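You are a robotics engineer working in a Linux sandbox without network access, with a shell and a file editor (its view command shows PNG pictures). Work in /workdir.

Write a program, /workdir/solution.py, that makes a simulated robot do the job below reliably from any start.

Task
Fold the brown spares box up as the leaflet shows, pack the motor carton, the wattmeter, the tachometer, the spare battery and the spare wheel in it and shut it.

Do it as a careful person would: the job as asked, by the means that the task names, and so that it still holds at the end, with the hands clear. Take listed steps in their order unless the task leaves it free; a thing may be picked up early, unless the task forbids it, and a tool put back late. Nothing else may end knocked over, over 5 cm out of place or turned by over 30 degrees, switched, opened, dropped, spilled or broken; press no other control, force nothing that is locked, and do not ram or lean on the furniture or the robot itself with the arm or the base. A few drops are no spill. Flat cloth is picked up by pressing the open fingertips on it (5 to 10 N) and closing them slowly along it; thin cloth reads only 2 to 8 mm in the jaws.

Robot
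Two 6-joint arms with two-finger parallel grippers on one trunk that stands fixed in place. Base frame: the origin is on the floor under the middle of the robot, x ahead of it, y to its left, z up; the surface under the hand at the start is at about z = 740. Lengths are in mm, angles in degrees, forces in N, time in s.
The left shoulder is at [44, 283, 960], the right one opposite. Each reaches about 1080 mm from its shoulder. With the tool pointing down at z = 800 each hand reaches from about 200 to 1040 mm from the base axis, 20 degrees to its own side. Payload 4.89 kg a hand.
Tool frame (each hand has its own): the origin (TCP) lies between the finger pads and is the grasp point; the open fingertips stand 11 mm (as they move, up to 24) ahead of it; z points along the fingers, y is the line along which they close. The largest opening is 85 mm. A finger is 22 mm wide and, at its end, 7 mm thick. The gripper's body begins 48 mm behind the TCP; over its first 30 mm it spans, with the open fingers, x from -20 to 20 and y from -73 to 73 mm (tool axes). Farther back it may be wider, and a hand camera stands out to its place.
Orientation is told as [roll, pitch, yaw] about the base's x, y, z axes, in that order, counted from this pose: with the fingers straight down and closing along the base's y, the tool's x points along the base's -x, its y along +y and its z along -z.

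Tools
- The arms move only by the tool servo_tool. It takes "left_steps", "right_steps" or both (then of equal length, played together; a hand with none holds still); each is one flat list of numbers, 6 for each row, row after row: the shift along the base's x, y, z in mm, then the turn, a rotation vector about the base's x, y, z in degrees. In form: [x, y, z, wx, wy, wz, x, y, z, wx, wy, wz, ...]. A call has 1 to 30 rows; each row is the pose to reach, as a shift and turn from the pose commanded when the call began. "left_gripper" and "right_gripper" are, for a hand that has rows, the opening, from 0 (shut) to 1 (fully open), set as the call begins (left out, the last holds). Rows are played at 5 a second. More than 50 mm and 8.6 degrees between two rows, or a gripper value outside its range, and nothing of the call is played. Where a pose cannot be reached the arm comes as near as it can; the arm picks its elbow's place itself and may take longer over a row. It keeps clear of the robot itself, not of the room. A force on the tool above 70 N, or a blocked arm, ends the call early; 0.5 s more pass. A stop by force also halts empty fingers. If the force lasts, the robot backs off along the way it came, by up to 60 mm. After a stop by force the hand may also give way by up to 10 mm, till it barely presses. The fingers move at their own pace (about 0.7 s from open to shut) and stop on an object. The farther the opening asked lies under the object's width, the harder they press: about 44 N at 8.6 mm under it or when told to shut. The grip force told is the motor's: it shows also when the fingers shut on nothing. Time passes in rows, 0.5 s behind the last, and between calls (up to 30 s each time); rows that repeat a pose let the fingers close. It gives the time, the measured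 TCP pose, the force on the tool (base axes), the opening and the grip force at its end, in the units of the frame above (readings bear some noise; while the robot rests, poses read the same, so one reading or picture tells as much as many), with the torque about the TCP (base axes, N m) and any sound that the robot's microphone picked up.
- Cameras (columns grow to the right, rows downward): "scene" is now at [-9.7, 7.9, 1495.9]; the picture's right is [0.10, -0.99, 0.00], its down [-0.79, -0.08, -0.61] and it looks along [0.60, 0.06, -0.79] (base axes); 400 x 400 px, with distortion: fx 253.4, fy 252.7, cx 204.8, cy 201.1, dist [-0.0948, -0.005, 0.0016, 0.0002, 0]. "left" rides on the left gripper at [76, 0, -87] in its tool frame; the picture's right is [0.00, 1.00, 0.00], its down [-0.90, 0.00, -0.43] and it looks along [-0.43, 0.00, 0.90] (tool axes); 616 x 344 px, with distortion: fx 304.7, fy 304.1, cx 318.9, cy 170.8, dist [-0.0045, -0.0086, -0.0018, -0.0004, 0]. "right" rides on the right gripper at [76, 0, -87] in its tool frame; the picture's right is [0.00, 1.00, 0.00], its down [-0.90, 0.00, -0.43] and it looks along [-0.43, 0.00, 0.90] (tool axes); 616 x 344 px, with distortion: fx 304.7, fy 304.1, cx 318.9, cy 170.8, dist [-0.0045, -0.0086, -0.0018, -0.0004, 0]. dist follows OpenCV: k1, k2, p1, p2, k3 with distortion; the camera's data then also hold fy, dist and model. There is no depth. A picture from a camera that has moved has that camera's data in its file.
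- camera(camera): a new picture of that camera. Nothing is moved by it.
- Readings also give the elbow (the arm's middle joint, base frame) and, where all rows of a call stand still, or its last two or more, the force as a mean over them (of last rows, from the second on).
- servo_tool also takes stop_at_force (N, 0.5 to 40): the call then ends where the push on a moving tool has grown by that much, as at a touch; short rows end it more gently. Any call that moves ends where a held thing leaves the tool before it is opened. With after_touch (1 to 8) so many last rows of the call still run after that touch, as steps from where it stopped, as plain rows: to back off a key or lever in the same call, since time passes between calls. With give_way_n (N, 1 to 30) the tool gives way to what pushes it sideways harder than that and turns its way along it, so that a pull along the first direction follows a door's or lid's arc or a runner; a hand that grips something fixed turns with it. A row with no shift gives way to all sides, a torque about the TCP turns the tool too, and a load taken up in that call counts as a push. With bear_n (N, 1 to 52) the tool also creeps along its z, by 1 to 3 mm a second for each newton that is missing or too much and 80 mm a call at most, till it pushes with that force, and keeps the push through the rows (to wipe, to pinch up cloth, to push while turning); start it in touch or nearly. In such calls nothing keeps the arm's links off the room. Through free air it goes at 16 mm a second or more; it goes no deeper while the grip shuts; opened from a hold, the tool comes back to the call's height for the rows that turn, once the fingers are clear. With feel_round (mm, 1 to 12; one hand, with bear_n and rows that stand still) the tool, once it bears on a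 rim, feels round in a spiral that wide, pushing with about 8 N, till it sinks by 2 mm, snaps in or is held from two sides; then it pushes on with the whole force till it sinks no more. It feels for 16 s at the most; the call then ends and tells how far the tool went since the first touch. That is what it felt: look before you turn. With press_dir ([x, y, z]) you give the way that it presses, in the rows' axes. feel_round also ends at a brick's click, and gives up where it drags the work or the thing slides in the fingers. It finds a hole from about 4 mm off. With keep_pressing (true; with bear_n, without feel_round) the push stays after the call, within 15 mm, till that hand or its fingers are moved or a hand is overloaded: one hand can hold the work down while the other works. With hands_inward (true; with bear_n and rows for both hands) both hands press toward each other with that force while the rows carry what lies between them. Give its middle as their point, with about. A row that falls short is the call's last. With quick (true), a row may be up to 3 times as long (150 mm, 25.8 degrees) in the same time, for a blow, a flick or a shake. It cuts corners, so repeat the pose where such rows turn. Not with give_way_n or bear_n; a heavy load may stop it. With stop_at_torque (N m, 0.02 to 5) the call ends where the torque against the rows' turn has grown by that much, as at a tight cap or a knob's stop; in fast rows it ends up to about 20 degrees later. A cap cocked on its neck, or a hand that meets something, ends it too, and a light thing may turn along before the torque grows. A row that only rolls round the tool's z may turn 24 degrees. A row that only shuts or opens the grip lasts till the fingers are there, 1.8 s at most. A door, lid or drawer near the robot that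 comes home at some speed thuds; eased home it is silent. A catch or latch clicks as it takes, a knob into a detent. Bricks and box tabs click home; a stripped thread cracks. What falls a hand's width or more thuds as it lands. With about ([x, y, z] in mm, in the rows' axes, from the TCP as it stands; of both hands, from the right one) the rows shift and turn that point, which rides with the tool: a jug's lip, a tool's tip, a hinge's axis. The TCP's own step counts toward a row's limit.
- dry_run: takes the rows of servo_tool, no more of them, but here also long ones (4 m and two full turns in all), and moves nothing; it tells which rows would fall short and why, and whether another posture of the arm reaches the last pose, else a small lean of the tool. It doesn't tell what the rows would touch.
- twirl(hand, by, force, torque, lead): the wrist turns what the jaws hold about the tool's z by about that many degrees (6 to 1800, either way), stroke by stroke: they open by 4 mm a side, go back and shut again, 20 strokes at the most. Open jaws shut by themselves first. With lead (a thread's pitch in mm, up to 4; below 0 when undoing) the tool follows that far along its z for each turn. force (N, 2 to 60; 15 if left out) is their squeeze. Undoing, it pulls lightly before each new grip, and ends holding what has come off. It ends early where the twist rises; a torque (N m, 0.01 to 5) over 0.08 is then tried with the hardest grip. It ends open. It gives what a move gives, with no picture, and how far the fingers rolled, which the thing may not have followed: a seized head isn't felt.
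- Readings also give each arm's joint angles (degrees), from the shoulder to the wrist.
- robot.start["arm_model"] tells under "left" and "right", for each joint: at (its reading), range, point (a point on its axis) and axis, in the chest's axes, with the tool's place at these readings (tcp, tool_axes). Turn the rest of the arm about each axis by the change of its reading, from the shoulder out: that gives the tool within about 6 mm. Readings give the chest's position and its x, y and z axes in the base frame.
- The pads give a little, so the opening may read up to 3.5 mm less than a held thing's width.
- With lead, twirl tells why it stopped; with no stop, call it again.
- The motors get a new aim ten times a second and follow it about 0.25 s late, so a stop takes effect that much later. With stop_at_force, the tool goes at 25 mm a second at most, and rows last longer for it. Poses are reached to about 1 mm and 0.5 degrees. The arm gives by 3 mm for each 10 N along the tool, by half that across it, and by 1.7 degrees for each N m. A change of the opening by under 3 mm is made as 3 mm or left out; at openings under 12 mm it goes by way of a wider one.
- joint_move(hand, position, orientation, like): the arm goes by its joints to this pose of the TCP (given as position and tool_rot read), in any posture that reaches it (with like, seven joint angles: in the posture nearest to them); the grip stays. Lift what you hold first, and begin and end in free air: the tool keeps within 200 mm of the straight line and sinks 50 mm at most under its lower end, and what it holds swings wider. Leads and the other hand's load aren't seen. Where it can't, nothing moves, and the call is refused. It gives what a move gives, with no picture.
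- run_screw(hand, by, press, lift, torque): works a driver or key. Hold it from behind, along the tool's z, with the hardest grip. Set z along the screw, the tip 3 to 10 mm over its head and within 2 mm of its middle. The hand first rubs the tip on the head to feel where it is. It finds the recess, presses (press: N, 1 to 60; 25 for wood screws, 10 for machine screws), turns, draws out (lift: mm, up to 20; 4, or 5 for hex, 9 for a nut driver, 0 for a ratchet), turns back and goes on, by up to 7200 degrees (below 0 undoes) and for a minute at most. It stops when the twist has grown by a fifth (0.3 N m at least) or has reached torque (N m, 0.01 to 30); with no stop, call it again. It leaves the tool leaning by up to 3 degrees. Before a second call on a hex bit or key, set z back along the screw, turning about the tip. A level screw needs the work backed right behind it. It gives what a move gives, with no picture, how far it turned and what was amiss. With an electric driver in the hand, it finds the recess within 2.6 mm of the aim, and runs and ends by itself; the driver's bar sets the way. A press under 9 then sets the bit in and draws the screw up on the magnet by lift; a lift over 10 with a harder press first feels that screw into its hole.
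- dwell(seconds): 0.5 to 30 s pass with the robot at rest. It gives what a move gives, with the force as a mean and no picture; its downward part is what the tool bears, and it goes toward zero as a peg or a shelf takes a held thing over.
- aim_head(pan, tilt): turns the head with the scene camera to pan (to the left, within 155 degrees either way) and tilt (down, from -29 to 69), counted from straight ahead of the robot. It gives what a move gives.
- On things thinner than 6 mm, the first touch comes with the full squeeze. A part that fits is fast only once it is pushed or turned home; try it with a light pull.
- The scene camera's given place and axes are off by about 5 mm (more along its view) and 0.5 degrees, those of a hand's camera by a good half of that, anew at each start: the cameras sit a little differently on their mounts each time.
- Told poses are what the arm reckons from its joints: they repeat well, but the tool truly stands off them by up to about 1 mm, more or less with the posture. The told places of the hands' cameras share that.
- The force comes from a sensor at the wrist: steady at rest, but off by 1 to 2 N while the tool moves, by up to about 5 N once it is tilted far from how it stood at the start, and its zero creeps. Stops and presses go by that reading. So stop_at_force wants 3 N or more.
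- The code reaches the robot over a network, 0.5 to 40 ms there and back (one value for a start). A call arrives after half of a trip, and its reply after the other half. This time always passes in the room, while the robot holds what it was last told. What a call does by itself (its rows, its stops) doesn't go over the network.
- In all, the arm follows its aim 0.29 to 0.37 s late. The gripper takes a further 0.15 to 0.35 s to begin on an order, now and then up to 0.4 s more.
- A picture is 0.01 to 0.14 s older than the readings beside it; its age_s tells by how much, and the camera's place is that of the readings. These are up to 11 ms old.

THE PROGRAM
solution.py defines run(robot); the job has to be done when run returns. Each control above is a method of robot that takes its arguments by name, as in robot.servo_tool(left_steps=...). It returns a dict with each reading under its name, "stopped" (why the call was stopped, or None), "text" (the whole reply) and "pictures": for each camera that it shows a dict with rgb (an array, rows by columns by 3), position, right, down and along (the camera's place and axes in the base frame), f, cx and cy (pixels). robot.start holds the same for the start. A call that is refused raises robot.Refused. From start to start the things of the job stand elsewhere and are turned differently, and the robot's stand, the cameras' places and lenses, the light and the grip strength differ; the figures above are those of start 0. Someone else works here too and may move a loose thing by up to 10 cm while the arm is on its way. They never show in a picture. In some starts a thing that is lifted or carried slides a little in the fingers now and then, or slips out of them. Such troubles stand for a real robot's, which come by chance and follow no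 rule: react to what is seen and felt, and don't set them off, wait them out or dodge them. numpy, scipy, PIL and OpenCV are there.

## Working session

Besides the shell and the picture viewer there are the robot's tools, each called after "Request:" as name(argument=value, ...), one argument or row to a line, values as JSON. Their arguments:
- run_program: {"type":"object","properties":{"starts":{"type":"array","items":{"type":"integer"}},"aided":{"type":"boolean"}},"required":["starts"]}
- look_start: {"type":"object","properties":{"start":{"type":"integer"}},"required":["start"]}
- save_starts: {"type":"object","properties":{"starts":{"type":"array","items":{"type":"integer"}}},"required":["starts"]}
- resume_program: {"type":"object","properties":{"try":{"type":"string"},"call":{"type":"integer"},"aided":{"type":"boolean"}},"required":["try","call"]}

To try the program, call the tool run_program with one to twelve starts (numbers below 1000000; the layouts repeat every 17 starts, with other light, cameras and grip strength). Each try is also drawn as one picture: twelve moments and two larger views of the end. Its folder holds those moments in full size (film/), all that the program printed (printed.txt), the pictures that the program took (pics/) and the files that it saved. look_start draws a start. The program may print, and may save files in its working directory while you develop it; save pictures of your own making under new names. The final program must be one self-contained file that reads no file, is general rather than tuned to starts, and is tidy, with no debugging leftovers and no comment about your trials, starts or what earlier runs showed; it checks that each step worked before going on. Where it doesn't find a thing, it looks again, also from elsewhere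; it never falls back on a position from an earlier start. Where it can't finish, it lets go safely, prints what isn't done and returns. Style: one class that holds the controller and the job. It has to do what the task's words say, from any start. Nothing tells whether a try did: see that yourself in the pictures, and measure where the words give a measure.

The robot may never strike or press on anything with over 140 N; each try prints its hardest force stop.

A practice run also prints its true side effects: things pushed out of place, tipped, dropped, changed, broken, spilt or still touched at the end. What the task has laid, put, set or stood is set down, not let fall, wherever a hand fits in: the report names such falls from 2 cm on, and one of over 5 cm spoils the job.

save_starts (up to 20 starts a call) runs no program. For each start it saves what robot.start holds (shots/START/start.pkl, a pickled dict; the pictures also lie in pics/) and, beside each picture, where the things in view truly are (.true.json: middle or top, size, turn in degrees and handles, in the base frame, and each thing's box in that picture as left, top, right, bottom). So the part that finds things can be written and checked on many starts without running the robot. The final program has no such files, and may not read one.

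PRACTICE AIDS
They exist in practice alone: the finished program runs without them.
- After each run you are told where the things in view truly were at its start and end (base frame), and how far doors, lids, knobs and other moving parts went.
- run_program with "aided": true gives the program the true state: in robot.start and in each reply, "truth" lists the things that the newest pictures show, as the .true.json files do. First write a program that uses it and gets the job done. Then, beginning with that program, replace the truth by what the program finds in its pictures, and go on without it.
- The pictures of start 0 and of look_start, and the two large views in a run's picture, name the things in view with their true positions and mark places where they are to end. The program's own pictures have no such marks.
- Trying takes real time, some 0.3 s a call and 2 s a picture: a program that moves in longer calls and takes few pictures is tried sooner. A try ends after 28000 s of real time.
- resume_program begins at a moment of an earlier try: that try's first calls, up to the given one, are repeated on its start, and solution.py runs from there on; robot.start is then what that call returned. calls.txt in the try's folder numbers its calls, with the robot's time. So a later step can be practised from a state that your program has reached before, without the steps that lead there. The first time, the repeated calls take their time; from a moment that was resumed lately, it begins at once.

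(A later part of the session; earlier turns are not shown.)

```bash
cd /workdir; sed -n 520,1000p sol/core.py
```

```text
            edges = [(a, b, int(np.linalg.norm(b - a) / 6)) for a, b in zip(corners, np.roll(corners, 1, 0))]
            points = np.concatenate([np.linspace(a, b, count + 2)[1:-1] for a, b, count in edges])
            ways = np.concatenate([np.tile(unit(b - a), (count, 1)) for a, b, count in edges])
            low, high = shown(points), shown(points + CARD * Z)
            normal = unit(shown(points + ways) - low) @ [[0, 1], [-1, 0]]
            normal *= np.sign((((low + high) / 2 - middle) * normal).sum(1, keepdims=True))
            top = ((high - low) * normal).sum(1, keepdims=True) > 0
            names += [name] * len(points)
            flat.append(points + top * CARD * Z)
            pixels.append(np.where(top, high, low))
            normals.append(normal)
        flat, pixels, normals = map(np.concatenate, (flat, pixels, normals))
        beyond = pixels[:, None] + normals[:, None] * vec(2, 3, 4)[:, None]
        keep = ((pixels > 4).all(1) & (pixels < vec(*pic["red"].shape[::-1]) - 5).all(1)
                & (self.sample(self.cover(pic, place, angles), beyond).max(1) < 0.5))
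        return np.array(names)[keep], flat[keep], pixels[keep], normals[keep]

    def folded(self, names, flat, angles):
        points = flat.copy()
        for name, (R, t) in self.panel_frames(angles).items():
            points[names == name] = flat[names == name] @ R.T + t
        return points

    def find_edges(self, pic, pixels, normals, reach):
        """Along each normal, the nearest step from card to green board, and whether there is one."""
        offsets = np.arange(-reach - 4, reach + 4.1, 0.5)
        line = pixels[:, None] + normals[:, None] * offsets[:, None]
        red, card, green = (self.sample(pic[kind], line) for kind in ("red", "card", "green"))
        drop = (red[:, 6:-10] - red[:, 10:-6]) * (card[:, 2:-14] > 0.5) * (green[:, 14:-2] > 0.5)
        best = (drop * np.exp(-(offsets[8:-8] / (1.5 * reach)) ** 2)).argmax(1)
        rows = np.arange(len(best))
        window = red[rows[:, None], best[:, None] + np.arange(3, 14)]
        high, low = window[:, 0], window[:, -1]
        share = np.clip((window - low[:, None]) / np.maximum(high - low, 1)[:, None], 0, 1)
        offset = offsets[best + 3] + 0.5 * (share.sum(1) - 0.5)
        return pixels + normals * offset[:, None], (drop[rows, best] > 6) & (high > 1.25 * low)

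    def fit_box(self, pics, doubt=6.0, cameras=(), reaches=(12, 6, 3)):
        """Fits the box's place, its loose creases and these cameras' mounts to the outline in the pictures."""
        loose = list(self.slack)

        def unpack(x):
            return (x[:3], dict(self.angles, **dict(zip(loose, x[3:]))),
                    dict(self.mount, **dict(zip(cameras, x[3 + len(loose):].reshape(-1, 6)))))

        def errors(x):
            place, angles, mounts = unpack(x)
            misses = [((self.project(pic, self.to_world(self.folded(names, flat, angles), place), mounts) - found)
                       * normals).sum(1) for pic, names, flat, found, normals in matches]
            misses = np.concatenate(misses + [np.zeros(0)]) / (reach / 4)
            return np.r_[np.sign(misses) * np.sqrt(np.log1p(misses ** 2)) / 2, (x - prior) / spread]

        x = prior = np.concatenate([self.place, [self.angles[n] for n in loose]] + [self.mount[c] for c in cameras])
        spread = np.r_[doubt, doubt, doubt / 4, [self.slack[n] for n in loose], [2, 2, 4, 0.3, 0.3, 0.3] * len(cameras)]
        for reach in reaches:
            place, angles, self.mount = unpack(x)
            matches = []
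            for pic in pics:
                names, flat, pixels, normals = self.silhouette(pic, place, angles)
                if len(names):
                    found, ok = self.find_edges(pic, pixels, normals, reach)
                    matches.append((pic, names[ok], flat[ok], found[ok], normals[ok]))
            x = least_squares(errors, x, x_scale=spread, max_nfev=8, ftol=1e-3).x
        self.place, self.angles, self.mount = unpack(x)

    def agreement(self, pic):
        """How many outline points the picture bears out, and at how many it shows bare board."""
        _, _, pixels, normals = self.silhouette(pic, self.place, self.angles)
        if not len(pixels):
            return 0, 0
        found, ok = self.find_edges(pic, pixels, normals, 3)
        bare = self.sample(pic["green"], pixels[:, None] - normals[:, None] * vec(3, 5)[:, None]).min(1) > 0.5
        return (ok & (np.linalg.norm(found - pixels, axis=1) < 1.8)).sum(), bare.sum()

    def borne_out(self, pic, least=30):
        seen, bare = self.agreement(pic)
        return seen >= least and bare <= 0.2 * seen

    def search_box(self, pic):
        """Tries all places round the last known one, for a box that has been moved."""
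        names, flat, _, normals = self.silhouette(pic, self.place, self.angles)
        if not len(names):
            return
        points, normals = self.folded(names, flat, self.angles)[::2], normals[::2]
        shifts = np.array(list(itertools.product(range(-120, 121, 6), range(-120, 121, 6), [0])))
        best = -1, None
        for yaw in np.arange(-30, 31, 2.0):
            pixels = self.project(pic, self.to_world(points, self.place + Z * yaw) + shifts[:, None])
            scores = (self.sample(pic["card"], pixels - 6 * normals) * self.sample(pic["green"], pixels + 6 * normals)).sum(1)
            best = max(best, (scores.max(), tuple(self.place + shifts[scores.argmax()] + Z * yaw)))
        self.place = vec(*best[1])

    def survey(self, hand, views=None):
        """Finds the box anew from above."""
        views = views or [(vec(-60, -55 + 35 * SIDE_OF[hand], 220), 0), (vec(0, 60, 220), -90), (vec(-30, -120, 300), 0)]
        place, angles = self.place, self.angles
        for view in views:
            pic = self.picture_from(hand, *view)
            for wide in (False, True):
                if wide:
                    self.search_box(pic)
                self.fit_box([pic], 10)
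                if self.borne_out(pic):
                    return pic
                self.place, self.angles = place, angles
        raise RuntimeError("the box is not to be seen as it should be")

    def confirm(self, hand):
        """A last close look before a touch: takes up a small creep and tells a larger move."""
        pic = self.picture(hand)
        self.fit_box([pic], 0.7, reaches=(5, 3))
        seen, bare = self.agreement(pic)
        if bare > 8 + 0.5 * seen:
            raise RuntimeError("the box has moved")

    def check_folded(self, hand, rests, v):
        """Looks, from over this v, whether the board shows where these panels lay before they were folded."""
        self.angles.update(rests)
        self.slack.update(dict.fromkeys(rests, 4))
        pic = self.survey(hand, [((0, v, 220), -90 if v > 0 else 90), ((-30, v, 260), 0)])
        taken = cv2.dilate(self.cover(pic, self.place, self.angles), np.ones((9, 9)))
        for name in rests:
            rows, columns = np.nonzero(self.cover(pic, self.place, {**self.angles, name: 0}) > taken)
            if len(rows):
                on_board = self.board_margin(self.onto_plane(pic, np.c_[columns, rows], self.board_z)) > 8
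                card, green = (pic[kind][rows, columns][on_board].sum() for kind in ("card", "green"))
                if card > green / 2 + 40:
                    raise RuntimeError(f"the {name} does not stand")

    def find_spare(self, pic, name, floor=None):
        """Where a spare lies (x, y, yaw), from the patch of its colour that has its size; None if not seen."""
        (low, high), least, (length, width, height), *_ = SPARES[name]
        hue, saturation, value = cv2.split(pic["hsv"])
        in_hue = (hue - low) % 360 < high - low
        mask = (in_hue & (saturation > least) & (value > 0.12)).astype(np.uint8)
        nearby = cv2.dilate(value * mask, np.ones((7, 7)))
        mask |= (nearby > 0) & (value > np.maximum(1.05 * nearby, 0.65)) & (in_hue | (saturation < 0.12))    # washed out by glare
        mask = cv2.morphologyEx(cv2.morphologyEx(mask, cv2.MORPH_OPEN, np.ones((3, 3))), cv2.MORPH_CLOSE, np.ones((7, 7)))
        is_wheel = length == width
        corners = np.array(list(itertools.product((-length / 2, length / 2), (-width / 2, width / 2), (0, -height))))
        corners[:, 2] *= not is_wheel
        best, least_misfit = None, 14
        for contour in cv2.findContours(mask, cv2.RETR_EXTERNAL, cv2.CHAIN_APPROX_SIMPLE)[0]:
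            hull = cv2.convexHull(contour)[:, 0]
            if cv2.contourArea(hull) < 120 or hull.min() < 1 or (hull > vec(*mask.shape[::-1]) - 2).any():
                continue
            middle = self.onto_plane(pic, hull, self.board_z + height).mean(0)
            if self.board_margin(middle) < -140 or self.to_box(middle, self.board[0])[0] < -self.board[1][0] - 30:
                continue
            top = (floor or self.floor_under(middle)) + height
            seen = self.onto_plane(pic, hull, top)
            (x, y), size, yaw = cv2.minAreaRect(seen[:, :2].astype(np.float32))
            yaw += 90 * (size[0] < size[1])
            axes, middle = turn(Z * yaw), vec(x, y, top)
            for _ in range(3):
                model = self.onto_plane(pic, self.project(pic, corners @ axes.T + middle), top) @ axes
                misses = np.array([(seen @ axes).min(0) - model.min(0), (seen @ axes).max(0) - model.max(0)])
                middle = middle + axes @ misses.mean(0)
            misfit = np.abs(misses[1] - misses[0]).max()
            if is_wheel:
                tyre = middle + 19 * np.array([[cos(a), sin(a), 0] for a in range(0, 360, 30)])
                misfit += 30 * (np.median(self.sample(saturation * value, self.project(pic, tyre))) > 0.1)
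            if misfit < least_misfit:
                best, least_misfit = vec(*middle[:2], yaw), misfit
        return best

    def floor_under(self, point):
        """The height of what a spare rests on there: the box's base, the board or the table."""
        if (np.abs(self.to_box(point)[:2]) < 95).all():
            return self.board_z + CARD
        return self.board_z - BOARD * (self.board_margin(point) < -12)

    def note_spares(self, pic):
        found = {name: self.find_spare(pic, name) for name in SPARES}
        found = {name: place for name, place in found.items() if place is not None}
        self.spares.update(found)
        return found

    # ------------------------------------------------------------------ getting to know the bench

    def find_blank(self):
        pics = [self.picture(camera, self.robot.start) for camera in self.robot.start["pictures"]]
        score, self.place = self.match_blank(pics)
        pan, tilt = self.state["head pan, tilt"]
        for swing in (0, 35, -35):
            if score > 1.0:
                return
            for hand in HANDS:
                aside = self.to_box(self.shoulder[hand] + vec(380, 0, 120)), self.pose_of(*self.home[hand])[1]
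                self.move(hand, [aside], step=45, hold=1)
            self.state = self.robot.aim_head(pan=pan + swing, tilt=tilt)
            pics += [self.picture("scene")]
            score, self.place = self.match_blank(pics[3:])
        if score <= 1.0:
            raise RuntimeError("the blank is not to be seen")

    def study_bench(self):
        """Finds the blank, the board and the spares, and learns how the hands' cameras sit."""
        self.mount = {camera: np.zeros(6) for camera in self.mount}
        self.find_blank()
        first = self.picture_from("right", vec(-60, -90, 220))
        self.search_box(first)
        self.fit_box([first], 10)
        pics = [first] + [self.picture_from("right", tip, twist) for tip, twist in (
            (vec(0, -250, 190), 90), (vec(-60, -330, 150), 0), (vec(-60, 60, 110), 0), (vec(0, 20, 190), -90))]
        self.travel("right", (vec(0, 0, CARD + 25), DOWN), 0)
        if not self.move("right", [(vec(0, 0, -12), DOWN)], step=3, stop_at_force=4):
            raise RuntimeError("the blank was not felt")
        felt = self.tip("right")[2] - CARD
        self.board_z += felt if abs(felt) > 3 else 0
        self.shift("right", 90 * Z)
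        views = [(vec(-40, 60, 190), 0), (vec(0, 60, 190), -90), (vec(30, 290, 190), -90), (vec(20, 290, 200), 0)]
        if self.strain("left", [(tip, tool(twist)) for tip, twist in views]) > 10:
            self.scout, views = "right", views[2:]
        pics += [self.picture_from(self.scout, tip, twist) for tip, twist in views]
        self.fit_box(pics, 20, cameras=HANDS)
        if not all(self.borne_out(pic) for pic in pics[:2] + pics[4:5]):
            raise RuntimeError("the pictures do not agree on the blank's place")
        self.measure_board(pics)
        for pic in pics[-2:]:
            self.note_spares(pic)

    def bright_discs(self, pic):
        """Rays to the round patches of a picture that are as bright as a bulb."""
        light = pic["hsv"][..., 2] * (1 - pic["hsv"][..., 1])
        mask = cv2.morphologyEx((light > 0.9 * np.percentile(light, 99.9)).astype(np.uint8), cv2.MORPH_OPEN, np.ones((5, 5)))
        discs = []
        for contour in cv2.findContours(mask, cv2.RETR_EXTERNAL, cv2.CHAIN_APPROX_NONE)[0]:
            middle, radius = cv2.minEnclosingCircle(contour)
            if radius > 8 and cv2.contourArea(contour) > 0.7 * np.pi * radius ** 2:
                eye, rays = self.rays(pic, vec(*middle))
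                discs.append((eye, unit(rays[0])))
        return discs

    def find_lamp(self, tries):
        """Looks from two places for a lamp that hangs over the spares' end of the bench."""
        middle, half = self.board
        corner = self.to_box(self.to_world(vec(*half, 0) + 70 * V, middle))
        sightings = []
        for tip in (vec(-100, 220, 200), vec(50, 220, 200)):
            way = unit((corner - tip) * vec(1, 1, 0))
            twist = np.degrees(np.arctan2(way[1], way[0]))
            sightings.append(self.bright_discs(self.picture_from(self.scout, tip, twist, 50 * way[1], -50 * way[0])))
        self.travel(self.scout, (vec(0, 150, 200), DOWN))
        for (eye_a, ray_a), (eye_b, ray_b) in itertools.product(*sightings):
            a, b = np.linalg.lstsq(np.c_[ray_a, -ray_b], eye_b - eye_a, rcond=None)[0]
            bulb = eye_a + a * ray_a
            if np.linalg.norm(bulb - eye_b - b * ray_b) < 12 and 200 < a < 700 and bulb[2] > self.board_z + 100:
                self.lamp = bulb - 15 * ray_a

    def learn_left_camera(self, tries):
        """Learns how the left camera sits, if the blank was out of that hand's reach at first."""
        if not self.mount["left"].any():
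            pics = [self.survey("right")] + [self.picture_from("left", tip, twist) for tip, twist in (
                (vec(-70, 40, 190), 0), (vec(-30, 100, 170), -90), (vec(-30, 190, 110), -90))]
            self.fit_box(pics, 2, cameras=["left"])

    # ------------------------------------------------------------------ folding

    @staticmethod
    def crease(name):
        _, point, out, _ = PANELS[name]
        return vec(*point, 0), vec(*out, 0)

    @staticmethod
    def edge_tool(out, camera):
        """A tool whose fingers stand side by side along an edge; camera is +1 for outward, -1 for inward."""
        return np.column_stack([camera * out, np.cross(-Z, camera * out), -Z])

    def over_edge(self, crease, out, length, camera, opening=60, gap=7):
        R = turn(Z * 4) @ turn(-1.5 * out) @ self.edge_tool(out, camera)
        return holding(crease + out * (length + gap) + 10 * Z, R, vec(-camera * PAD, 0, finger_end(opening)))

    def lift_edge(self, hand, crease, out, length, camera, top, push, opening=60, gap=7):
        """Raises a flat panel: one finger presses on its edge and lifts it by friction, the other goes under."""
        R0 = self.edge_tool(out, camera)
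        span = opening + 7
        first, second = (vec(-camera * PAD, -camera * s * span / 2, finger_end(opening)) for s in (1, -1))

        def axes(yaw, roll):
            return turn(Z * yaw) @ turn(out * roll) @ R0

        tip, R = self.over_edge(crease, out, length, camera, opening, gap)
        self.move(hand, [(tip, R)])
        edge = self.to_world(crease + out * length + np.cross(Z, out) * span / 2)
        self.move(hand, [(tip - 2 * out - 16 * Z, R)], step=2, stop_at_force=3)
        height = (self.aim(hand)[0] + R @ first)[2]
        if height > 2.2:
            raise RuntimeError("the finger came down on something")
        if height < -2 and self.board_margin(edge) > -12:       # it went down beside the board, so it steps onto its rim
            self.move(hand, [(tip - inward * out - down * Z, R) for inward, down in ((2, 7.5), (6, 7.5), (6, 9))], hold=1)
        if gap > 7:
            self.move(hand, [(self.aim(hand)[0] - (gap - 7) * out, R)], step=6, hold=1)
        self.stay(hand, hold=10, bear_n=push, press_dir=(turn(Z * self.place[2]) @ -out).tolist())
        start = self.aim(hand)[0] + R @ first
        if (start - crease) @ out > length + 5:
            raise RuntimeError("the finger met something short of the edge")
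        if (start - crease) @ out < length - 9:
            return      # the panel stood ajar, so the finger is behind it already

        def arc(a):
            return start + length * (out * (cos(a) - 1) + Z * sin(a))

        rise = 8.5
        over, roll = np.degrees(np.arcsin(rise / length)), np.degrees(rise / span) - 1.5
        path = [holding(arc(over * k) - 0.7 * k * out, axes(4, (roll + 1.5) * k - 1.5), first)
                for k in np.linspace(0, 1, 7)[1:]]
        path += [holding(arc(over) - 0.7 * out, axes(yaw, roll), first) for yaw in (3, 2, 1, 0, -0.5)]
        under = path[-1][0] + path[-1][1] @ second
        path += [holding(under, axes(yaw, roll), second) for yaw in (-2, -4, -6)]

        def carry(a0, a1):
            return [holding(under + arc(a) - arc(over), axes(-6, roll), second) for a in np.linspace(a0, a1, 7)[1:]]

        self.move(hand, path + carry(over, min(22, top)), hold=1)
        if self.force(hand) @ out < 2.5:
            raise RuntimeError("the edge slipped off the finger")
        if top > 22:
            self.move(hand, carry(22, top))

    def overfold_poses(self, crease, out, length, camera, angles):
        """The fingers' flanks push the panel's outer face to these angles."""
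        R, flank, r = self.edge_tool(out, camera), vec(-camera * PAD, 0, finger_end(60)), 0.72 * length
        points = [out * (length * cos(a) + 1.5) + Z * min(length * sin(a) - 8, r) if a <= 90 else
                  out * (r * cos(a) + 1.5 * sin(a)) + Z * (r * sin(a) + 1.5 - 1.5 * cos(a)) for a in angles]
        return [holding(crease + p, R, flank) for p in points]

    def hold_for(self, worker, work, opening, spot, region, force, sweep=(), lean=20):
        """Brings the worker to the first of its poses and the other hand down on the card."""
        box = np.concatenate([self.box_balls()] + [self.box_balls(**state) for state in sweep])
        pose = self.plan_pin(OTHER[worker], spot, region, self.hand_balls(worker, work, opening), box, lean)
        self.travel(worker, work[0], opening)
        self.pin(OTHER[worker], pose, force)
        self.confirm(worker)

    def fold_panel(self, name, along, length, camera, most, rest, spot, region, force, tries):
        """Stands up a side, a wing or the flap. It is folded too far and held, as it springs back."""
        crease, out = self.crease(name)
        crease = crease + along * V
        self.survey("right")
        arc = self.overfold_poses(crease, out, length, camera, np.linspace(55, most, 12))
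        work = [self.over_edge(crease, out, length, camera)] + arc[::2] + arc[-1:]
        sweep = [{name: a} for a in (45, 90, 125, most)]
        self.hold_for("right", work, 60, spot, region, force, sweep, lean=25 if "side" in name else 20)
        self.lift_edge("right", crease, out, length, camera, 45, 11 + 1.5 * tries)
        self.move("right", arc, hold=25)
        self.move("right", self.overfold_poses(crease, out, length, camera, np.linspace(most, 50, 6)[1:]))
        self.angles[name] = rest
        self.shift("right", 8 * out)
        self.unpin()
        for ear in PANELS:
            if PANELS[ear][0] == name:
                self.angles[ear], self.slack[ear] = -10, 5
        self.check_folded("right", {name: rest}, -60 if "side" in name else -290)

    def fold_side(self, name, tries):
        near = name == "near side"
        spot = vec(35 if near else -30, 65, CARD)
        region = ((0, 70) if near else (-70, 0), (20, 85))
        self.fold_panel(name, -25, 54, 1 if near else -1, 152, 85, spot, region, 28, tries)

    @staticmethod
    def ear_poses(su, sv, angles):
        poses = []
        for a in angles:
            along, behind = sv * V * cos(a) - su * U * sin(a), su * U * cos(a) + sv * V * sin(a)
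            standoff = PAD * abs(behind[0]) + 9 * abs(behind[1]) + 1.5
            poses.append((vec(su * 96, sv * 94.5, 22) + 41 * along + standoff * behind, DOWN))
        return poses

    def fold_ear(self, name, tries):
        su, sv = (-1 if "near" in name else 1), (1 if "front" in name else -1)
        arc = self.ear_poses(su, sv, np.linspace(0, 150, 14))
        work = [(arc[0][0] + su * 24 * U, DOWN)] + arc[::3]
        hand = min(HANDS[::sv], key=lambda h: max(self.strain(h, work), 0))
        self.survey(self.scout if hand == "left" else hand)
        spot = vec(0, -65 if hand == "left" else 30, CARD)
        self.hold_for(hand, work + [(tip + 65 * Z, R) for tip, R in work], 0, spot, ((-50, 60), (-70, 70)), 20)
        self.move(hand, arc, step=12, hold=15)
        self.move(hand, self.ear_poses(su, sv, np.linspace(150, 50, 6)[1:]), step=20)
        self.angles[name] = 83
        self.shift(hand, 75 * Z)
        self.unpin()
        self.check_folded(self.scout if hand == "left" else hand, {name: 83}, 90 * sv)

    @staticmethod
    def roll_poses(way):
        """Pushing the front wall up, kinking its top inward, and turning about the finger that stays on it."""
        R = tool(-90)
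        up = [holding(vec(0, v, z), R, vec(-PAD, 0, finger_end(44)))
              for v, z in ((175, 72), (150, 88), (125, 96), (98, 98), (85, 96))]
        kink = [holding(vec(0, v, z), R, vec(-PAD, 0, finger_end(54)))
                for v, z in ((85, 96), (72, 90), (60, 80), (53, 70), (49, 62))]
        inner = vec(0, -27 * way, finger_end(54))
        a, b = kink[-1][0] + R @ inner, vec(-33 * way, 49, 62)
        swing = [holding(a + (b - a) * k, tool(90 * k * way - 90), inner) for k in np.linspace(0, 1, 13)[1:]]
        return up, kink, swing

    @staticmethod
    def astride(way, inner, outer, z):
        """The pose and opening that put the fingers' inner faces at these v, inside and outside the front wall."""
        opening = outer - inner
        return holding(vec(-33 * way, (inner + outer) / 2, z), tool(90 * way - 90), Z * finger_end(opening)), opening

    @staticmethod
    def press_pose(way, pitch, z, u=-30):
        """The fingers astride the double wall, pitched along it so that the palm bears on its top."""
        return holding(vec(u * way, 92.3, z), tool(90 * way - 90, 0, pitch * way), vec(-PAD, 0, 0))

    def easier_way(self):
        """+1 if the hand had better turn its camera to the near side for the front wall, -1 for the far side."""
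        return min((1, -1), key=lambda way: max(self.strain(
            "left", [self.press_pose(way, 0, 10), self.press_pose(way, PITCH, 30)]), -25))

    def fold_front_wall(self, tries):
        hand = "left"
        crease, out = self.crease("front wall")
        self.survey(self.scout)
        way = self.easier_way()
        up, kink, swing = self.roll_poses(way)
        gather = [holding(vec(-33 * way, v, z), tool(90 * way - 90, -lean), vec(0, way * 27, finger_end(54)))
                  for v, z, lean in ((190, 30, 42), (125, 30, 42), (102, 36, 35), (100, 45, 0))]
        creased = self.angles["front wall"] > 25
        work = gather if creased else [self.over_edge(crease, out, 112.5, 1, 44)] + up[::2] + kink[::2] + swing[::3]
        pressing = [self.astride(way, 55, 100, 35)[0], self.press_pose(way, 23, 16), self.press_pose(way, PITCH, 10)]
        self.hold_for(hand, work + pressing, 54, vec(0, -50, CARD), ((-40, 70), (-80, -20)), 25)
        if creased:
            self.move(hand, gather, step=8)
        else:
            self.stay(hand, 44)
            self.lift_edge(hand, crease, out, 112.5, 1, 45, 8 + 1.5 * tries, opening=44)
            self.move(hand, up, step=12)
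            self.move(hand, kink, 54, step=6, hold=1)
            if self.force(hand)[2] < 2.5:
                raise RuntimeError("the front wall did not come up")
            self.angles.update({"front wall": 89.5, "wall top": 85, "inner wall": 95})
            self.move(hand, swing)
        self.roll_in(hand, way, 16 if creased else 0)
        self.lock_tabs(hand, way)
        for name, angle in (("near side", 89), ("far side", 89), ("near front ear", 90), ("far front ear", 90)):
            self.angles[name] = angle
            self.slack.pop(name, None)
        self.move(hand, [self.press_pose(way, 20, 65), self.press_pose(way, 0, 85)])
        self.shift(hand, 10 * Z)
        self.unpin()

    def roll_in(self, hand, way, first_slope, radius=38):
        """The inner finger follows the inner wall down its arc. The ears hold it up for a while, then give way."""
        for slope in range(first_slope, 81, 8):
            reached = np.degrees(np.arcsin(np.clip((57 - self.tip(hand)[2]) / radius, -1, 1)))
            ahead = min(slope, reached + 22)
            z = max(57 - radius * sin(slope) + 1.5 * cos(slope), self.tip(hand)[2] - 22)
            outer = np.interp(slope, (8, 30), (108, 99.5))
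            pose, opening = self.astride(way, 90.5 - radius * cos(ahead) - 1.5 * sin(ahead), outer, z)
            self.move(hand, [pose], opening, step=4, hold=1)
        if self.opening(hand) > 45:
            self.stay(hand, 75)
            raise RuntimeError("the inner wall did not roll in")

    def lock_tabs(self, hand, way):
        """A light pinch brings the tabs over their slots, the palm presses them in, and a loose grip seats them."""
        self.clicks = 0
        self.move(hand, [self.press_pose(way, 0, 12), self.press_pose(way, 0, 16)], 11, hold=1)
        for u, pinch in ((-30, 6), (-10, 7), (-45, 5), (-20, 3)):
            self.move(hand, [self.press_pose(way, PITCH - 7, z, u) for z in (16, 7)], hold=2)
            for opening, force in ((pinch, 46), (14.5, 36)):
                self.stay(hand, opening, hold=4)
                for z in range(2, -24, -5):
                    self.move(hand, [self.press_pose(way, PITCH, z, u)], step=4, spin=2, hold=1)
                    if self.force(hand)[2] > force:
                        break
                self.move(hand, [self.press_pose(way, PITCH, 8, u)], step=8)
            self.move(hand, [self.press_pose(way, PITCH, 24, u)], hold=1)
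            if self.clicks >= 2:
                self.move(hand, [self.press_pose(way, PITCH, 30, u)], 40, hold=3)
                return
        raise RuntimeError("the tabs did not click home")

    def under_lid(self, angle, lean, overlap, length):
        """The fingers' flanks under the lid's far edge, with the lid and the back wall at this angle."""
        edge = self.crease("back wall")[0] + length * (Z * sin(angle) - V * cos(angle))
```

```bash
cd /workdir; sed -n 1000,1500p sol/core.py
```

```text
        edge = self.crease("back wall")[0] + length * (Z * sin(angle) - V * cos(angle))
        return holding(edge, tool(-90, lean), vec(PAD, 0, finger_end(60) - overlap))

    def raise_lid(self, length, most, seconds, gap, spot, region, tries):
        """Lifts the lid by its far edge, carries it up with the back wall, and lets it sink back gently."""
        crease, out = self.crease("back wall")
        self.survey("right")
        start = np.degrees(29 / length)
        under = [self.under_lid(start + a, lean, overlap, length - 1.5)
                 for a, lean, overlap in ((1, 15, 11), (2, 30, 12), (3, 50, 13), (5, 50, 22))]
        arc = [self.under_lid(a, lean, 28, length - 1.5) for a, lean in (
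            (20, 50), (30, 50), (40, 50), (50, 45), (60, 38), (70, 30), (80, 25), (90, 20), (most, 18))]
        work = [self.over_edge(crease, out, length, -1, gap=gap)] + arc[::2]
        self.hold_for("right", work, 60, spot, region, 25, [{"back_wall": a} for a in (60, 80, most + 3)])
        self.lift_edge("right", crease, out, length, -1, start, 8.5 + 1.5 * tries, gap=gap)
        self.move("right", under, step=10)
        self.move("right", arc, step=25, hold=int(5 * seconds))
        pic = self.picture("right")
        ground = self.project(pic, self.to_world(np.array(list(itertools.product(
            range(-70, 71, 10), range(-320, -189, 10), [0])), float)))
        raised = self.sample(pic["green"], ground).sum() > self.sample(pic["card"], ground).sum()
        self.move("right", arc[-2::-1], step=25)
        self.move("right", [(vec(0, -length - 115, 75), tool(-90, 22))], step=25)
        if not raised:
            raise RuntimeError("the lid did not come up")
        self.unpin()

    def fold_back_wall(self, tries):
        self.raise_lid(281.5, 100, 1, 7, vec(0, -25, CARD), ((-30, 60), (-40, 30)), tries)
        self.angles.update({"back wall": 30, "lid": 4})
        self.slack.update({"back wall": 10, "lid": 5})

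    def lay_lid_back(self, tries):
        """The wings and the flap can only be creased against the board."""
        crease = self.crease("back wall")[0]
        arc = [(crease + vec(0, 10 * sin(a) - 205 * cos(a), 205 * sin(a) + CARD), tool(0, 20 * (1 - a / 70)))
               for a in range(70, -1, -10)]
        work = self.hand_balls("right", arc, 0)
        pose = self.plan_pin("left", vec(0, -25, CARD), ((-30, 60), (-40, 30)), work, self.box_balls())
        self.travel("right", arc[0], 0)
        self.pin("left", pose, 20)
        self.move("right", arc, step=25, hold=15)
        self.angles.update({"back wall": 1, "lid": 1.5})
        self.slack.update({"back wall": 1, "lid": 1.5})
        self.shift("right", vec(0, -15, 110))
        self.unpin()

    def fold_wing(self, name, tries):
        near = name == "near wing"
        spot = vec(10 if near else -10, -195, CARD)
        region = ((-15, 45) if near else (-55, 15), (-215, -180))
        self.fold_panel(name, -268, 45, 1 if near else -1, 163, 94, spot, region, 33, tries)

    def fold_flap(self, tries):
        """The flap is left short of square, so that it bears on the front wall and keeps the lid shut."""
        self.fold_panel("flap", 0, 45, 1, 117, 68, vec(0, -235, CARD), ((-45, 45), (-245, -205)), 33, tries)

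    def stand_lid_up(self, tries):
        self.raise_lid(237, 96, 4, 28, vec(0, -25, CARD), ((-30, 60), (-40, 30)), tries)
        self.angles.update({"back wall": 35, "lid": 7})
        self.slack.update({"back wall": 10, "lid": 5})
        self.survey(self.scout, TRAY_VIEWS)

    # ------------------------------------------------------------------ moving the box on the board

    def spare_outline(self, name):
        x, y, yaw = self.spares[name]
        marks = np.array(list(itertools.product((-1, -0.5, 0, 0.5, 1), (-1, 0, 1), [0])))
        return vec(x, y, self.board_z) + (marks * SPARES[name][3] / 2) @ turn(Z * yaw).T

    def zone_gap(self, points, place, zones):
        """How far each world point lies outside these zones of the box, there and on its way there."""
        gaps = []
        for share, count in ((1, None), (0.75, 2), (0.5, 2), (0.25, 2)):
            u, v, _ = self.to_box(points, self.place + (place - self.place) * share).T
            gaps += [np.maximum.reduce([abs(u) - width, back - v, v - front]) for width, back, front in zones[:count]]
        return np.min(gaps, 0)

    def in_the_way(self, place, zones):
        return [name for name in self.spares
                if not self.is_inside(name) and self.zone_gap(self.spare_outline(name), place, zones).min() < 0]

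    def trouble_at(self, place, needs):
        """How hard it would be for each hand to take its poses with the box at this place."""
        cost, spin = 0, turn(Z * (place[2] - self.place[2]))
        for hand, poses in needs.items():
            tips, axes = map(np.array, zip(*poses))
            poses = list(zip(self.to_box(self.to_world(tips, place)), spin @ axes))
            strains, room = self.strains(hand, poses), self.room_gap(self.hand_balls(hand, poses, 60))
            cost += (np.maximum(strains + 25, 0) ** 2).sum() + 1000 * (max(strains.max() - 4, 0) + max(4 - room, 0))
        for width, ends, weight in ((92, (-97, 97), 0.3), (110, (-350, -150), 10)):
            corners = np.array([(u, v, 0) for u in (-width, width) for v in ends])
            cost += weight * max(-self.board_margin(self.to_world(corners, place)).min(), 0) ** 2
        wing = self.board_margin(self.to_world(vec(-133, -268, 0), place))
        cost += 500 * (-15 < wing < 5)                  # an edge flush with the board's is hard to catch
        return cost + (((place - self.place) * vec(1, 1, 20)) ** 2).sum() / 50

    def best_place(self, needs, zones):
        """The place on the board from which each hand reaches its poses with ease and few spares are in the way."""
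        middle, half = self.board
        places = [vec(*self.to_world(vec(a, b, 0), middle)[:2], middle[2] + yaw) for yaw in (0, 9, 18, 27)
                  for a in np.arange(54 - half[0], 31, 12) for b in np.arange(390 - half[1], half[1] - 110, 15)]
        best = self.place
        least = self.trouble_at(best, needs) + 3000 * len(self.in_the_way(best, zones)) - 300
        for cost, place in sorted(((self.trouble_at(place, needs), place) for place in places), key=lambda item: item[0]):
            if cost < least:
                cost += 3000 * len(self.in_the_way(place, zones))
                if cost < least:
                    best, least = place, cost
        return best

    def make_way(self, needs, zones):
        """Moves the box to where the next steps can be done; the first two zones are its own outline."""
        place = self.best_place(needs, zones)
        for name in self.in_the_way(place, zones):
            self.set_aside(name, place, zones)
        if self.in_the_way(place, zones):
            raise RuntimeError("a spare is still in the way")
        if place is not self.place:
            self.slide_box(place)

    def set_aside(self, name, place, zones):
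        """Lays a spare on a free part of the board, well clear of the box's way to this place."""
        middle, half = self.board
        spots = self.to_world(np.array(list(itertools.product(
            np.arange(60 - half[0], half[0] - 50, 10), np.arange(48 - half[1], half[1] - 48, 10), [0]))), middle)
        others = np.concatenate([self.spare_outline(other) for other in self.spares if other != name] + [[self.lamp]])
        free = np.minimum.reduce([self.zone_gap(spots, place, zones), cdist(spots, others).min(1) - 25,
                                  self.zone_gap(spots, self.place, zones[:2])])
        hand, (grip_height, pitch) = self.scout, self.pick_spare(name)
        R = pitched(middle[2] - self.place[2] - 90, pitch)
        tips = self.to_box(spots)
        strains = self.strains(hand, [(tip, R) for tip in tips])
        tip = tips[np.argmax(np.minimum(free, 55) - np.maximum(strains, 0) + np.linalg.norm(spots[:, :2] - place[:2], axis=1) / 50)]
        self.carry(name, (tip + (grip_height + 76) * Z, R))
        if self.lower(hand, tip + grip_height * Z, R) > 10:
            raise RuntimeError(f"the {name} found no room")
        self.let_go(hand)
        self.note_spares(self.picture(hand))
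        self.seek_spare(name)

    def slide_box(self, place):
        """Takes the box by its near side and slides it over the board."""
        self.survey("right")
        R = tool(90)
        self.travel("right", (vec(-93, -25, 80), R), 50)
        self.confirm("right")
        if self.move("right", [(vec(-93, -25, 24), R)], step=8, stop_at_force=8):
            raise RuntimeError("the fingers did not get astride the side")
        self.move("right", [(vec(-91.5, -25, 24), R)], 0, hold=4)
        if not 1 < self.opening("right") < 9:
            self.stay("right", 40)
            raise RuntimeError("the side was not gripped")
        self.place = place
        self.make_room("right", [(vec(-91.5, -25, z), R) for z in (24, 100)], 40)
        self.move("right", [(vec(-91.5, -25, 24), R)], step=15, spin=2, hold=1)
        self.stay("right", 40)
        self.shift("right", 70 * Z)

    def pin_need(self, point, lean):
        way = unit((self.to_box(self.shoulder["left"]) - point) * vec(1, 1, 0))
        return point, tool(0, -way[1] * lean, way[0] * lean)

    def make_way_for_walls(self, tries):
        way = self.easier_way()
        needs = {"right": [(vec(165, -25, 5), DOWN), (vec(133, -135, 22), DOWN), (vec(-133, -135, 22), DOWN),
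                           (vec(0, -397, 5), tool(-90))],
                 "left": [(vec(0, 230, 5), tool(-90)), self.roll_poses(way)[1][2], self.press_pose(way, 0, 60),
                          self.press_pose(way, PITCH, 30), self.pin_need(vec(0, -25, 5), 20)]}
        self.make_way(needs, [(150, -380, 160), (96, 0, 216), (45, 0, 250), (165, 0, 160)])

    def make_way_for_lid(self, tries):
        needs = {"right": [(vec(152, -268, 5), DOWN), (vec(-152, -268, 5), DOWN), (vec(0, -397, 5), tool(90)),
                           (vec(0, -397, 5), tool(-90)), (vec(0, -370, 12), tool(-90, 50))],
                 "left": [self.pin_need(vec(0, -215, 5), 18 if self.scout == "left" else 45),
                          self.tuck_pose(84, 59, 8), self.tuck_pose(100, 18, 32), self.tuck_pose(125, 62, 20)]}
        needs[self.scout].append((vec(35, -49, 5), tool(-90)))
        self.make_way(needs, [(100, -380, 106), (140, -330, -150), (170, -420, -150)])

    # ------------------------------------------------------------------ packing

    def spare_in_box(self, name):
        x, y, yaw = self.spares[name]
        return self.to_box(vec(x, y, self.board_z)), yaw - self.place[2]

    def is_inside(self, name):
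        return name in self.spares and (np.abs(self.spare_in_box(name)[0][:2]) < 90).all()

    def look_for(self, name):
        """Looks for a spare over the spares' end of the board, in the box, and then over all of the board."""
        middle, _ = self.board
        spots = [self.to_box(self.to_world(vec(u, v, 220), middle))
                 for u, v in ((0, 300), (110, 300), (-90, 370), (30, 450), (0, -330), (0, 120), (0, -100), (120, 120))]
        for tip in spots[:1] + [vec(0, 80, 220)] + spots[1:]:
            able = [hand for hand in (self.scout, OTHER[self.scout]) if self.can_take(hand, (tip, tool(-90)))]
            if able and name in self.note_spares(self.picture_from(able[0], tip, -90)):
                return True
        return False

    def seek_spare(self, name):
        if name not in self.spares and not self.look_for(name):
            raise RuntimeError(f"the {name} is not to be seen")

    def grasp_pose(self, name, z):
        """The pose and pitch for taking a spare: the fingers close across it, and the arm leans if it has to."""
        middle, yaw = self.spare_in_box(name)
        length, width, _ = SPARES[name][3]
        others = [self.box_balls()]
        for other in self.spares.keys() - {name}:
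            centre, way = self.spare_in_box(other)
            a, b, _ = SPARES[other][3]
            others.append([np.r_[centre + turn(Z * way) @ U * k * (a - b) / 2 + 10 * Z, b / 2] for k in (-1, 0, 1)])
        others = np.concatenate(others)
        twists = np.arange(-90, 91, 30) if length == width else wrap(yaw + vec(45, 225)) - 45
        twists = twists[abs(twists + 30 * SIDE_OF[self.scout]) < 150]

        def pose(twist, pitch, roll, height):
            lift = height + PAD * sin(pitch) + (width / 2 + 5) * abs(sin(roll))
            R = pitched(twist, pitch) @ turn(U * roll)
            return holding(middle + Z * (lift + 9), R, 9 * Z / R[2, 2])

        def cost(choice):
            twist, pitch, roll = choice
            poses = [pose(*choice, height) for height in (4, 45, 85)]
            balls = self.hand_balls(self.scout, poses, width + 14)
            return (10 * max(self.strain(self.scout, poses) + 5, 0) + 20 * max(4 - self.gap(balls, others), 0)
                    + 10 * max(12 - self.room_gap(balls), 0) + pitch * 2 + roll ** 2 / 2 + abs(twist + 45) / 10)

        choice = min(itertools.product(twists, range(0, 41, 8), range(-15, 16, 5)), key=cost)
        return pose(*choice, z), choice[1]

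    def hover_over(self, name):
        """Brings the hand over the spare and looks again, till two looks agree."""
        self.seek_spare(name)
        for _ in range(4):
            self.travel(self.scout, self.grasp_pose(name, 85)[0], FULL)
            last = self.spares.pop(name)
            self.note_spares(self.picture(self.scout))
            self.seek_spare(name)
            if np.linalg.norm((self.spares[name] - last)[:2]) < 20:
                return
        raise RuntimeError(f"the {name} does not keep its place")

    def pick_spare(self, name):
        """Returns how high the hand's tip is over the spare's underside, and the hand's pitch."""
        hand, (_, width, height) = self.scout, SPARES[name][3]
        self.seek_spare(name)
        self.draw_from_walls(name, 20)
        self.hover_over(name)
        floor = self.floor_under(vec(*self.spares[name][:2], 0)) - self.board_z
        (tip, R), pitch = self.grasp_pose(name, floor + 4)
        self.travel(hand, (vec(*tip[:2], 80), R), width + (10 if self.is_inside(name) else 20), height=80)
        self.move(hand, [(tip + Z * (height + 6), R)], step=15)
        if self.move(hand, [(tip, R)], step=5, stop_at_force=7):
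            if self.tip(hand)[2] - tip[2] > 5 + max(-floor, 0):
                raise RuntimeError(f"a finger came down on the {name}")
            self.shift(hand, 3 * Z)
        self.stay(hand, 0, hold=5)
        if min(abs(self.opening(hand) - side + 1) for side in (width, height)) > 5.5:
            self.stay(hand, max(width, self.opening(hand)) + 10)
            raise RuntimeError(f"the {name} was not gripped squarely")
        self.carrying = self.aim(hand)
        del self.spares[name]
        return self.tip(hand)[2] - floor, pitch

    def carry(self, name, pose):
        if self.travel(self.scout, pose, height=pose[0][2]) or self.opening(self.scout) < 12:
            self.carrying = None
            raise RuntimeError(f"the {name} slipped from the fingers")

    def lower(self, hand, tip, R):
        """Lowers what the hand holds to this pose or till it rests. Tells how far above the pose that is."""
        self.move(hand, [(tip + 14 * Z, R)], step=12, stop_at_force=10)
        for _ in range(2):
            if not self.move(hand, [(tip - 5 * Z, R)], step=3, stop_at_force=6) or self.tip(hand)[2] < tip[2] + 3:
                break
        return self.tip(hand)[2] - tip[2]

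    def let_go(self, hand):
        self.carrying = None
        self.stay(hand, self.opening(hand) + 7)
        self.shift(hand, (85 - self.tip(hand)[2]) * Z)

    def pack_spare(self, name, tries):
        *_, (_, width, height), berth, way = SPARES[name]
        berth = vec(*berth, 0)
        hand, (grip_height, pitch) = self.scout, self.pick_spare(name)
        twist = 180 - way if pitch and berth @ tool(-way)[:, 0] < 0 else -way     # a pitched hand leans over the tray
        R, along = pitched(twist, pitch), tool(twist)[:, 0]
        clearance = 76 if grip_height < 8 else 86
        above = Z * (grip_height + clearance)
        self.carry(name, (berth + above, R))
        pic = self.picture(hand)
        seen = self.find_spare(pic, name, self.board_z + clearance)
        off_centre = 0 if seen is None else (self.to_box(vec(*seen[:2], 0)) - berth) @ along
        self.fit_box([pic], 1, reaches=(5, 3))
        if not self.borne_out(pic, 15):
            self.survey(hand, TRAY_VIEWS)
        headroom = RIM - 2 * CARD - (width + height - self.opening(hand))
        for share in (1, 0.8, 0.5):
            tip = berth * share - along * off_centre * (abs(off_centre) > 4)
            self.carry(name, (tip + above, R))
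            if self.lower(hand, tip + Z * (CARD + grip_height), R) < min(headroom, 27):
                break
        else:
            raise RuntimeError(f"the {name} found no room")
        self.let_go(hand)
        if self.lies_outside(name):
            raise RuntimeError(f"the {name} is not in the box")

    def look_into_tray(self, names):
        for name in names:
            self.spares.pop(name, None)
        for view in TRAY_VIEWS:
            self.note_spares(self.survey(self.scout, [view] + TRAY_VIEWS))
            if all(name in self.spares for name in names):
                return

    def lies_outside(self, name):
        """A spare that was set down in the box and is seen neither there nor elsewhere is hidden by another."""
        if name not in self.spares:
            self.look_into_tray([name])
        return (name in self.spares or self.look_for(name)) and not self.is_inside(name)

    def wall_gap(self, name):
        """How far a spare in the box lies from the sides and the front wall, where the wings and the flap go down."""
        middle, yaw = self.spare_in_box(name)
        length, width, _ = SPARES[name][3]
        reach = np.abs(turn(Z * yaw)) @ vec(length, width, 0) / 2 if length > width else width / 2
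        return 89 - max((abs(middle) + reach)[0], (middle + reach)[1])

    def draw_from_walls(self, name, gap):
        """A fingertip on its top draws a spare in the box toward the middle, till it is this far from the walls."""
        for _ in range(3):
            if not self.is_inside(name) or self.wall_gap(name) >= gap:
                return
            hand, middle, height = self.scout, self.spare_in_box(name)[0], SPARES[name][3][2]
            way = -unit(middle * vec(1, middle[1] > 0, 0)) * min(gap + 10 - self.wall_gap(name), np.linalg.norm(middle))
            self.travel(hand, (middle + 70 * Z, tool(-90)), 0)
            self.move(hand, [(middle + Z * height, tool(-90))], step=4, stop_at_force=4)
            self.move(hand, [(self.aim(hand)[0] + way, tool(-90))], step=3, bear_n=6, press_dir=[0, 0, -1])
            self.shift(hand, (85 - self.tip(hand)[2]) * Z)
            self.look_into_tray([name])

    def spread_meters(self, tries):
        """Pushes the two meters to the sides, which opens a berth between them. Without it the battery lies on top."""
        hand, R = self.scout, tool(-90)
        self.travel(hand, (vec(0, -49, 34), R), 0)
        if not self.move(hand, [(vec(0, -49, 9), R)], step=5, stop_at_force=7):
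            self.move(hand, [(vec(u, -49, 9), R) for u in (-26, 26, 0)], step=8)
        self.shift(hand, 70 * Z)

    def check_packing(self, tries):
        self.look_into_tray(SPARES)
        for name in SPARES:
            if self.lies_outside(name):
                self.pack_spare(name, tries)
            self.draw_from_walls(name, 3)

    # ------------------------------------------------------------------ shutting

    @staticmethod
    def on_lid(angle):
        """The leaning fingers on the lid's outer face, with the lid this far from shut."""
        point = vec(0, -96.5, RIM) + V * (150 * cos(angle) - 1.5 * sin(angle)) + Z * (150 * sin(angle) + 1.5 * cos(angle))
        return holding(point, tool(-90, 45), vec(PAD if angle > 45 else -PAD, 0, 0))

    @staticmethod
    def tuck_pose(v, z, lean):
        return holding(vec(0, v, z), tool(-90, -lean), vec(-PAD, 0, 0))

    def shut_lid(self, tries):
        """The right hand brings the lid over; the left stops the box from sliding and tucks the flap in."""
        if not tries:
            self.survey(self.scout, TRAY_VIEWS)

        arc = [self.under_lid(a, lean, 25, 237) for a, lean in (
            (12, 50), (20, 50), (35, 50), (50, 50), (60, 48), (70, 45), (80, 45), (90, 45), (100, 45))]
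        self.travel("left", self.tuck_pose(100, 18, 32), 0)
        self.travel("right", (vec(0, -362, 12), arc[0][1]), 0)
        self.move("right", [(vec(0, -320, 12), arc[0][1])], step=15)
        self.move("right", arc, step=25)
        self.move("right", [self.on_lid(a) for a in (70, 60, 50, 40, 30, 20)], step=12, hold=2)
        self.move("left", [self.tuck_pose(*p) for p in ((120, 60, 20), (115, 59, 8), (84, 59, 8))], step=8, hold=2)
        self.move("right", [self.on_lid(a) for a in (15, 12, 9)], step=4, hold=1)
        self.move("left", [self.tuck_pose(125, 62, 20)], step=15)
        self.move("right", [self.on_lid(a) for a in (4, 0, -1.5)], step=3, hold=25)
        self.shift("right", 60 * Z)
        self.angles.update({"back wall": 88, "lid": 92, "flap": 86, "near back ear": 90, "far back ear": 90})
        self.slack = {"back wall": 2, "lid": 5}
        self.survey("right", [(vec(0, 10, 140), 90), (vec(-60, 0, 200), 0)])
        if self.angles["back wall"] + self.angles["lid"] < 176:
            raise RuntimeError("the lid has not stayed shut")

    # ------------------------------------------------------------------ the job

    def lift_clear(self, hand):
        self.take_stock(hand)
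        if self.tip(hand)[2] < 100:
            self.shift(hand, (110 - self.tip(hand)[2]) * Z)

    def put_back(self, hand):
        if self.carrying:
            tip, R = self.carrying
            self.travel(hand, (tip + 90 * Z, R), height=110)
            self.lower(hand, tip, R)
            self.let_go(hand)

    def withdraw(self):
        """Takes both hands up and off the work and puts back what is still held."""
        worker, holder = sorted(HANDS, key=lambda hand: hand == self.pinning)
        self.pinning = None
        for action, hand in ((self.lift_clear, worker), (self.lift_clear, holder), (self.put_back, self.scout)):
            try:
                action(hand)
            except (RuntimeError, self.robot.Refused) as trouble:
                print(f"Withdrawing: {trouble}.")

    def attempt(self, what, step, *args):
        for tries in range(4):
            try:
                step(*args, tries)
                return True
            except (RuntimeError, self.robot.Refused) as trouble:
                print(f"Trying to {what}: {trouble}.")
                self.withdraw()
        return False

    def steps(self):
        return [
            ("find the blank", lambda tries: self.study_bench()),
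            ("look for the lamp", self.find_lamp),
            ("fold the near side", self.fold_side, "near side"),
            ("make way for the walls", self.make_way_for_walls),
            ("learn the left camera", self.learn_left_camera),
            ("fold the far side", self.fold_side, "far side"),
            *[(f"fold the {name}", self.fold_ear, name) for name in PANELS if name.endswith("ear")],
            ("fold and lock the front wall", self.fold_front_wall),
            ("make way for the lid", self.make_way_for_lid),
            ("fold the back wall", self.fold_back_wall),
            ("lay the lid back", self.lay_lid_back),
            ("fold the near wing", self.fold_wing, "near wing"),
            ("fold the far wing", self.fold_wing, "far wing"),
            ("fold the flap", self.fold_flap),
            ("stand the lid up", self.stand_lid_up),
            ("pack the motor carton", self.pack_spare, "motor carton"),
            ("pack the wattmeter", self.pack_spare, "wattmeter"),
            ("pack the tachometer", self.pack_spare, "tachometer"),
            ("spread the meters", self.spread_meters),
            ("pack the spare battery", self.pack_spare, "spare battery"),
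            ("pack the spare wheel", self.pack_spare, "spare wheel"),
            ("check the packing", self.check_packing),
            ("shut the lid", self.shut_lid),
        ]

    def run(self):
        steps = self.steps()
        while steps and self.attempt(*steps[0]):
            steps.pop(0)
        self.withdraw()
        print(f"Not done: {', '.join(step[0] for step in steps)}." if steps else "The box is folded, packed and shut.")


def run(robot):
    BoxPacker(robot).run()
```

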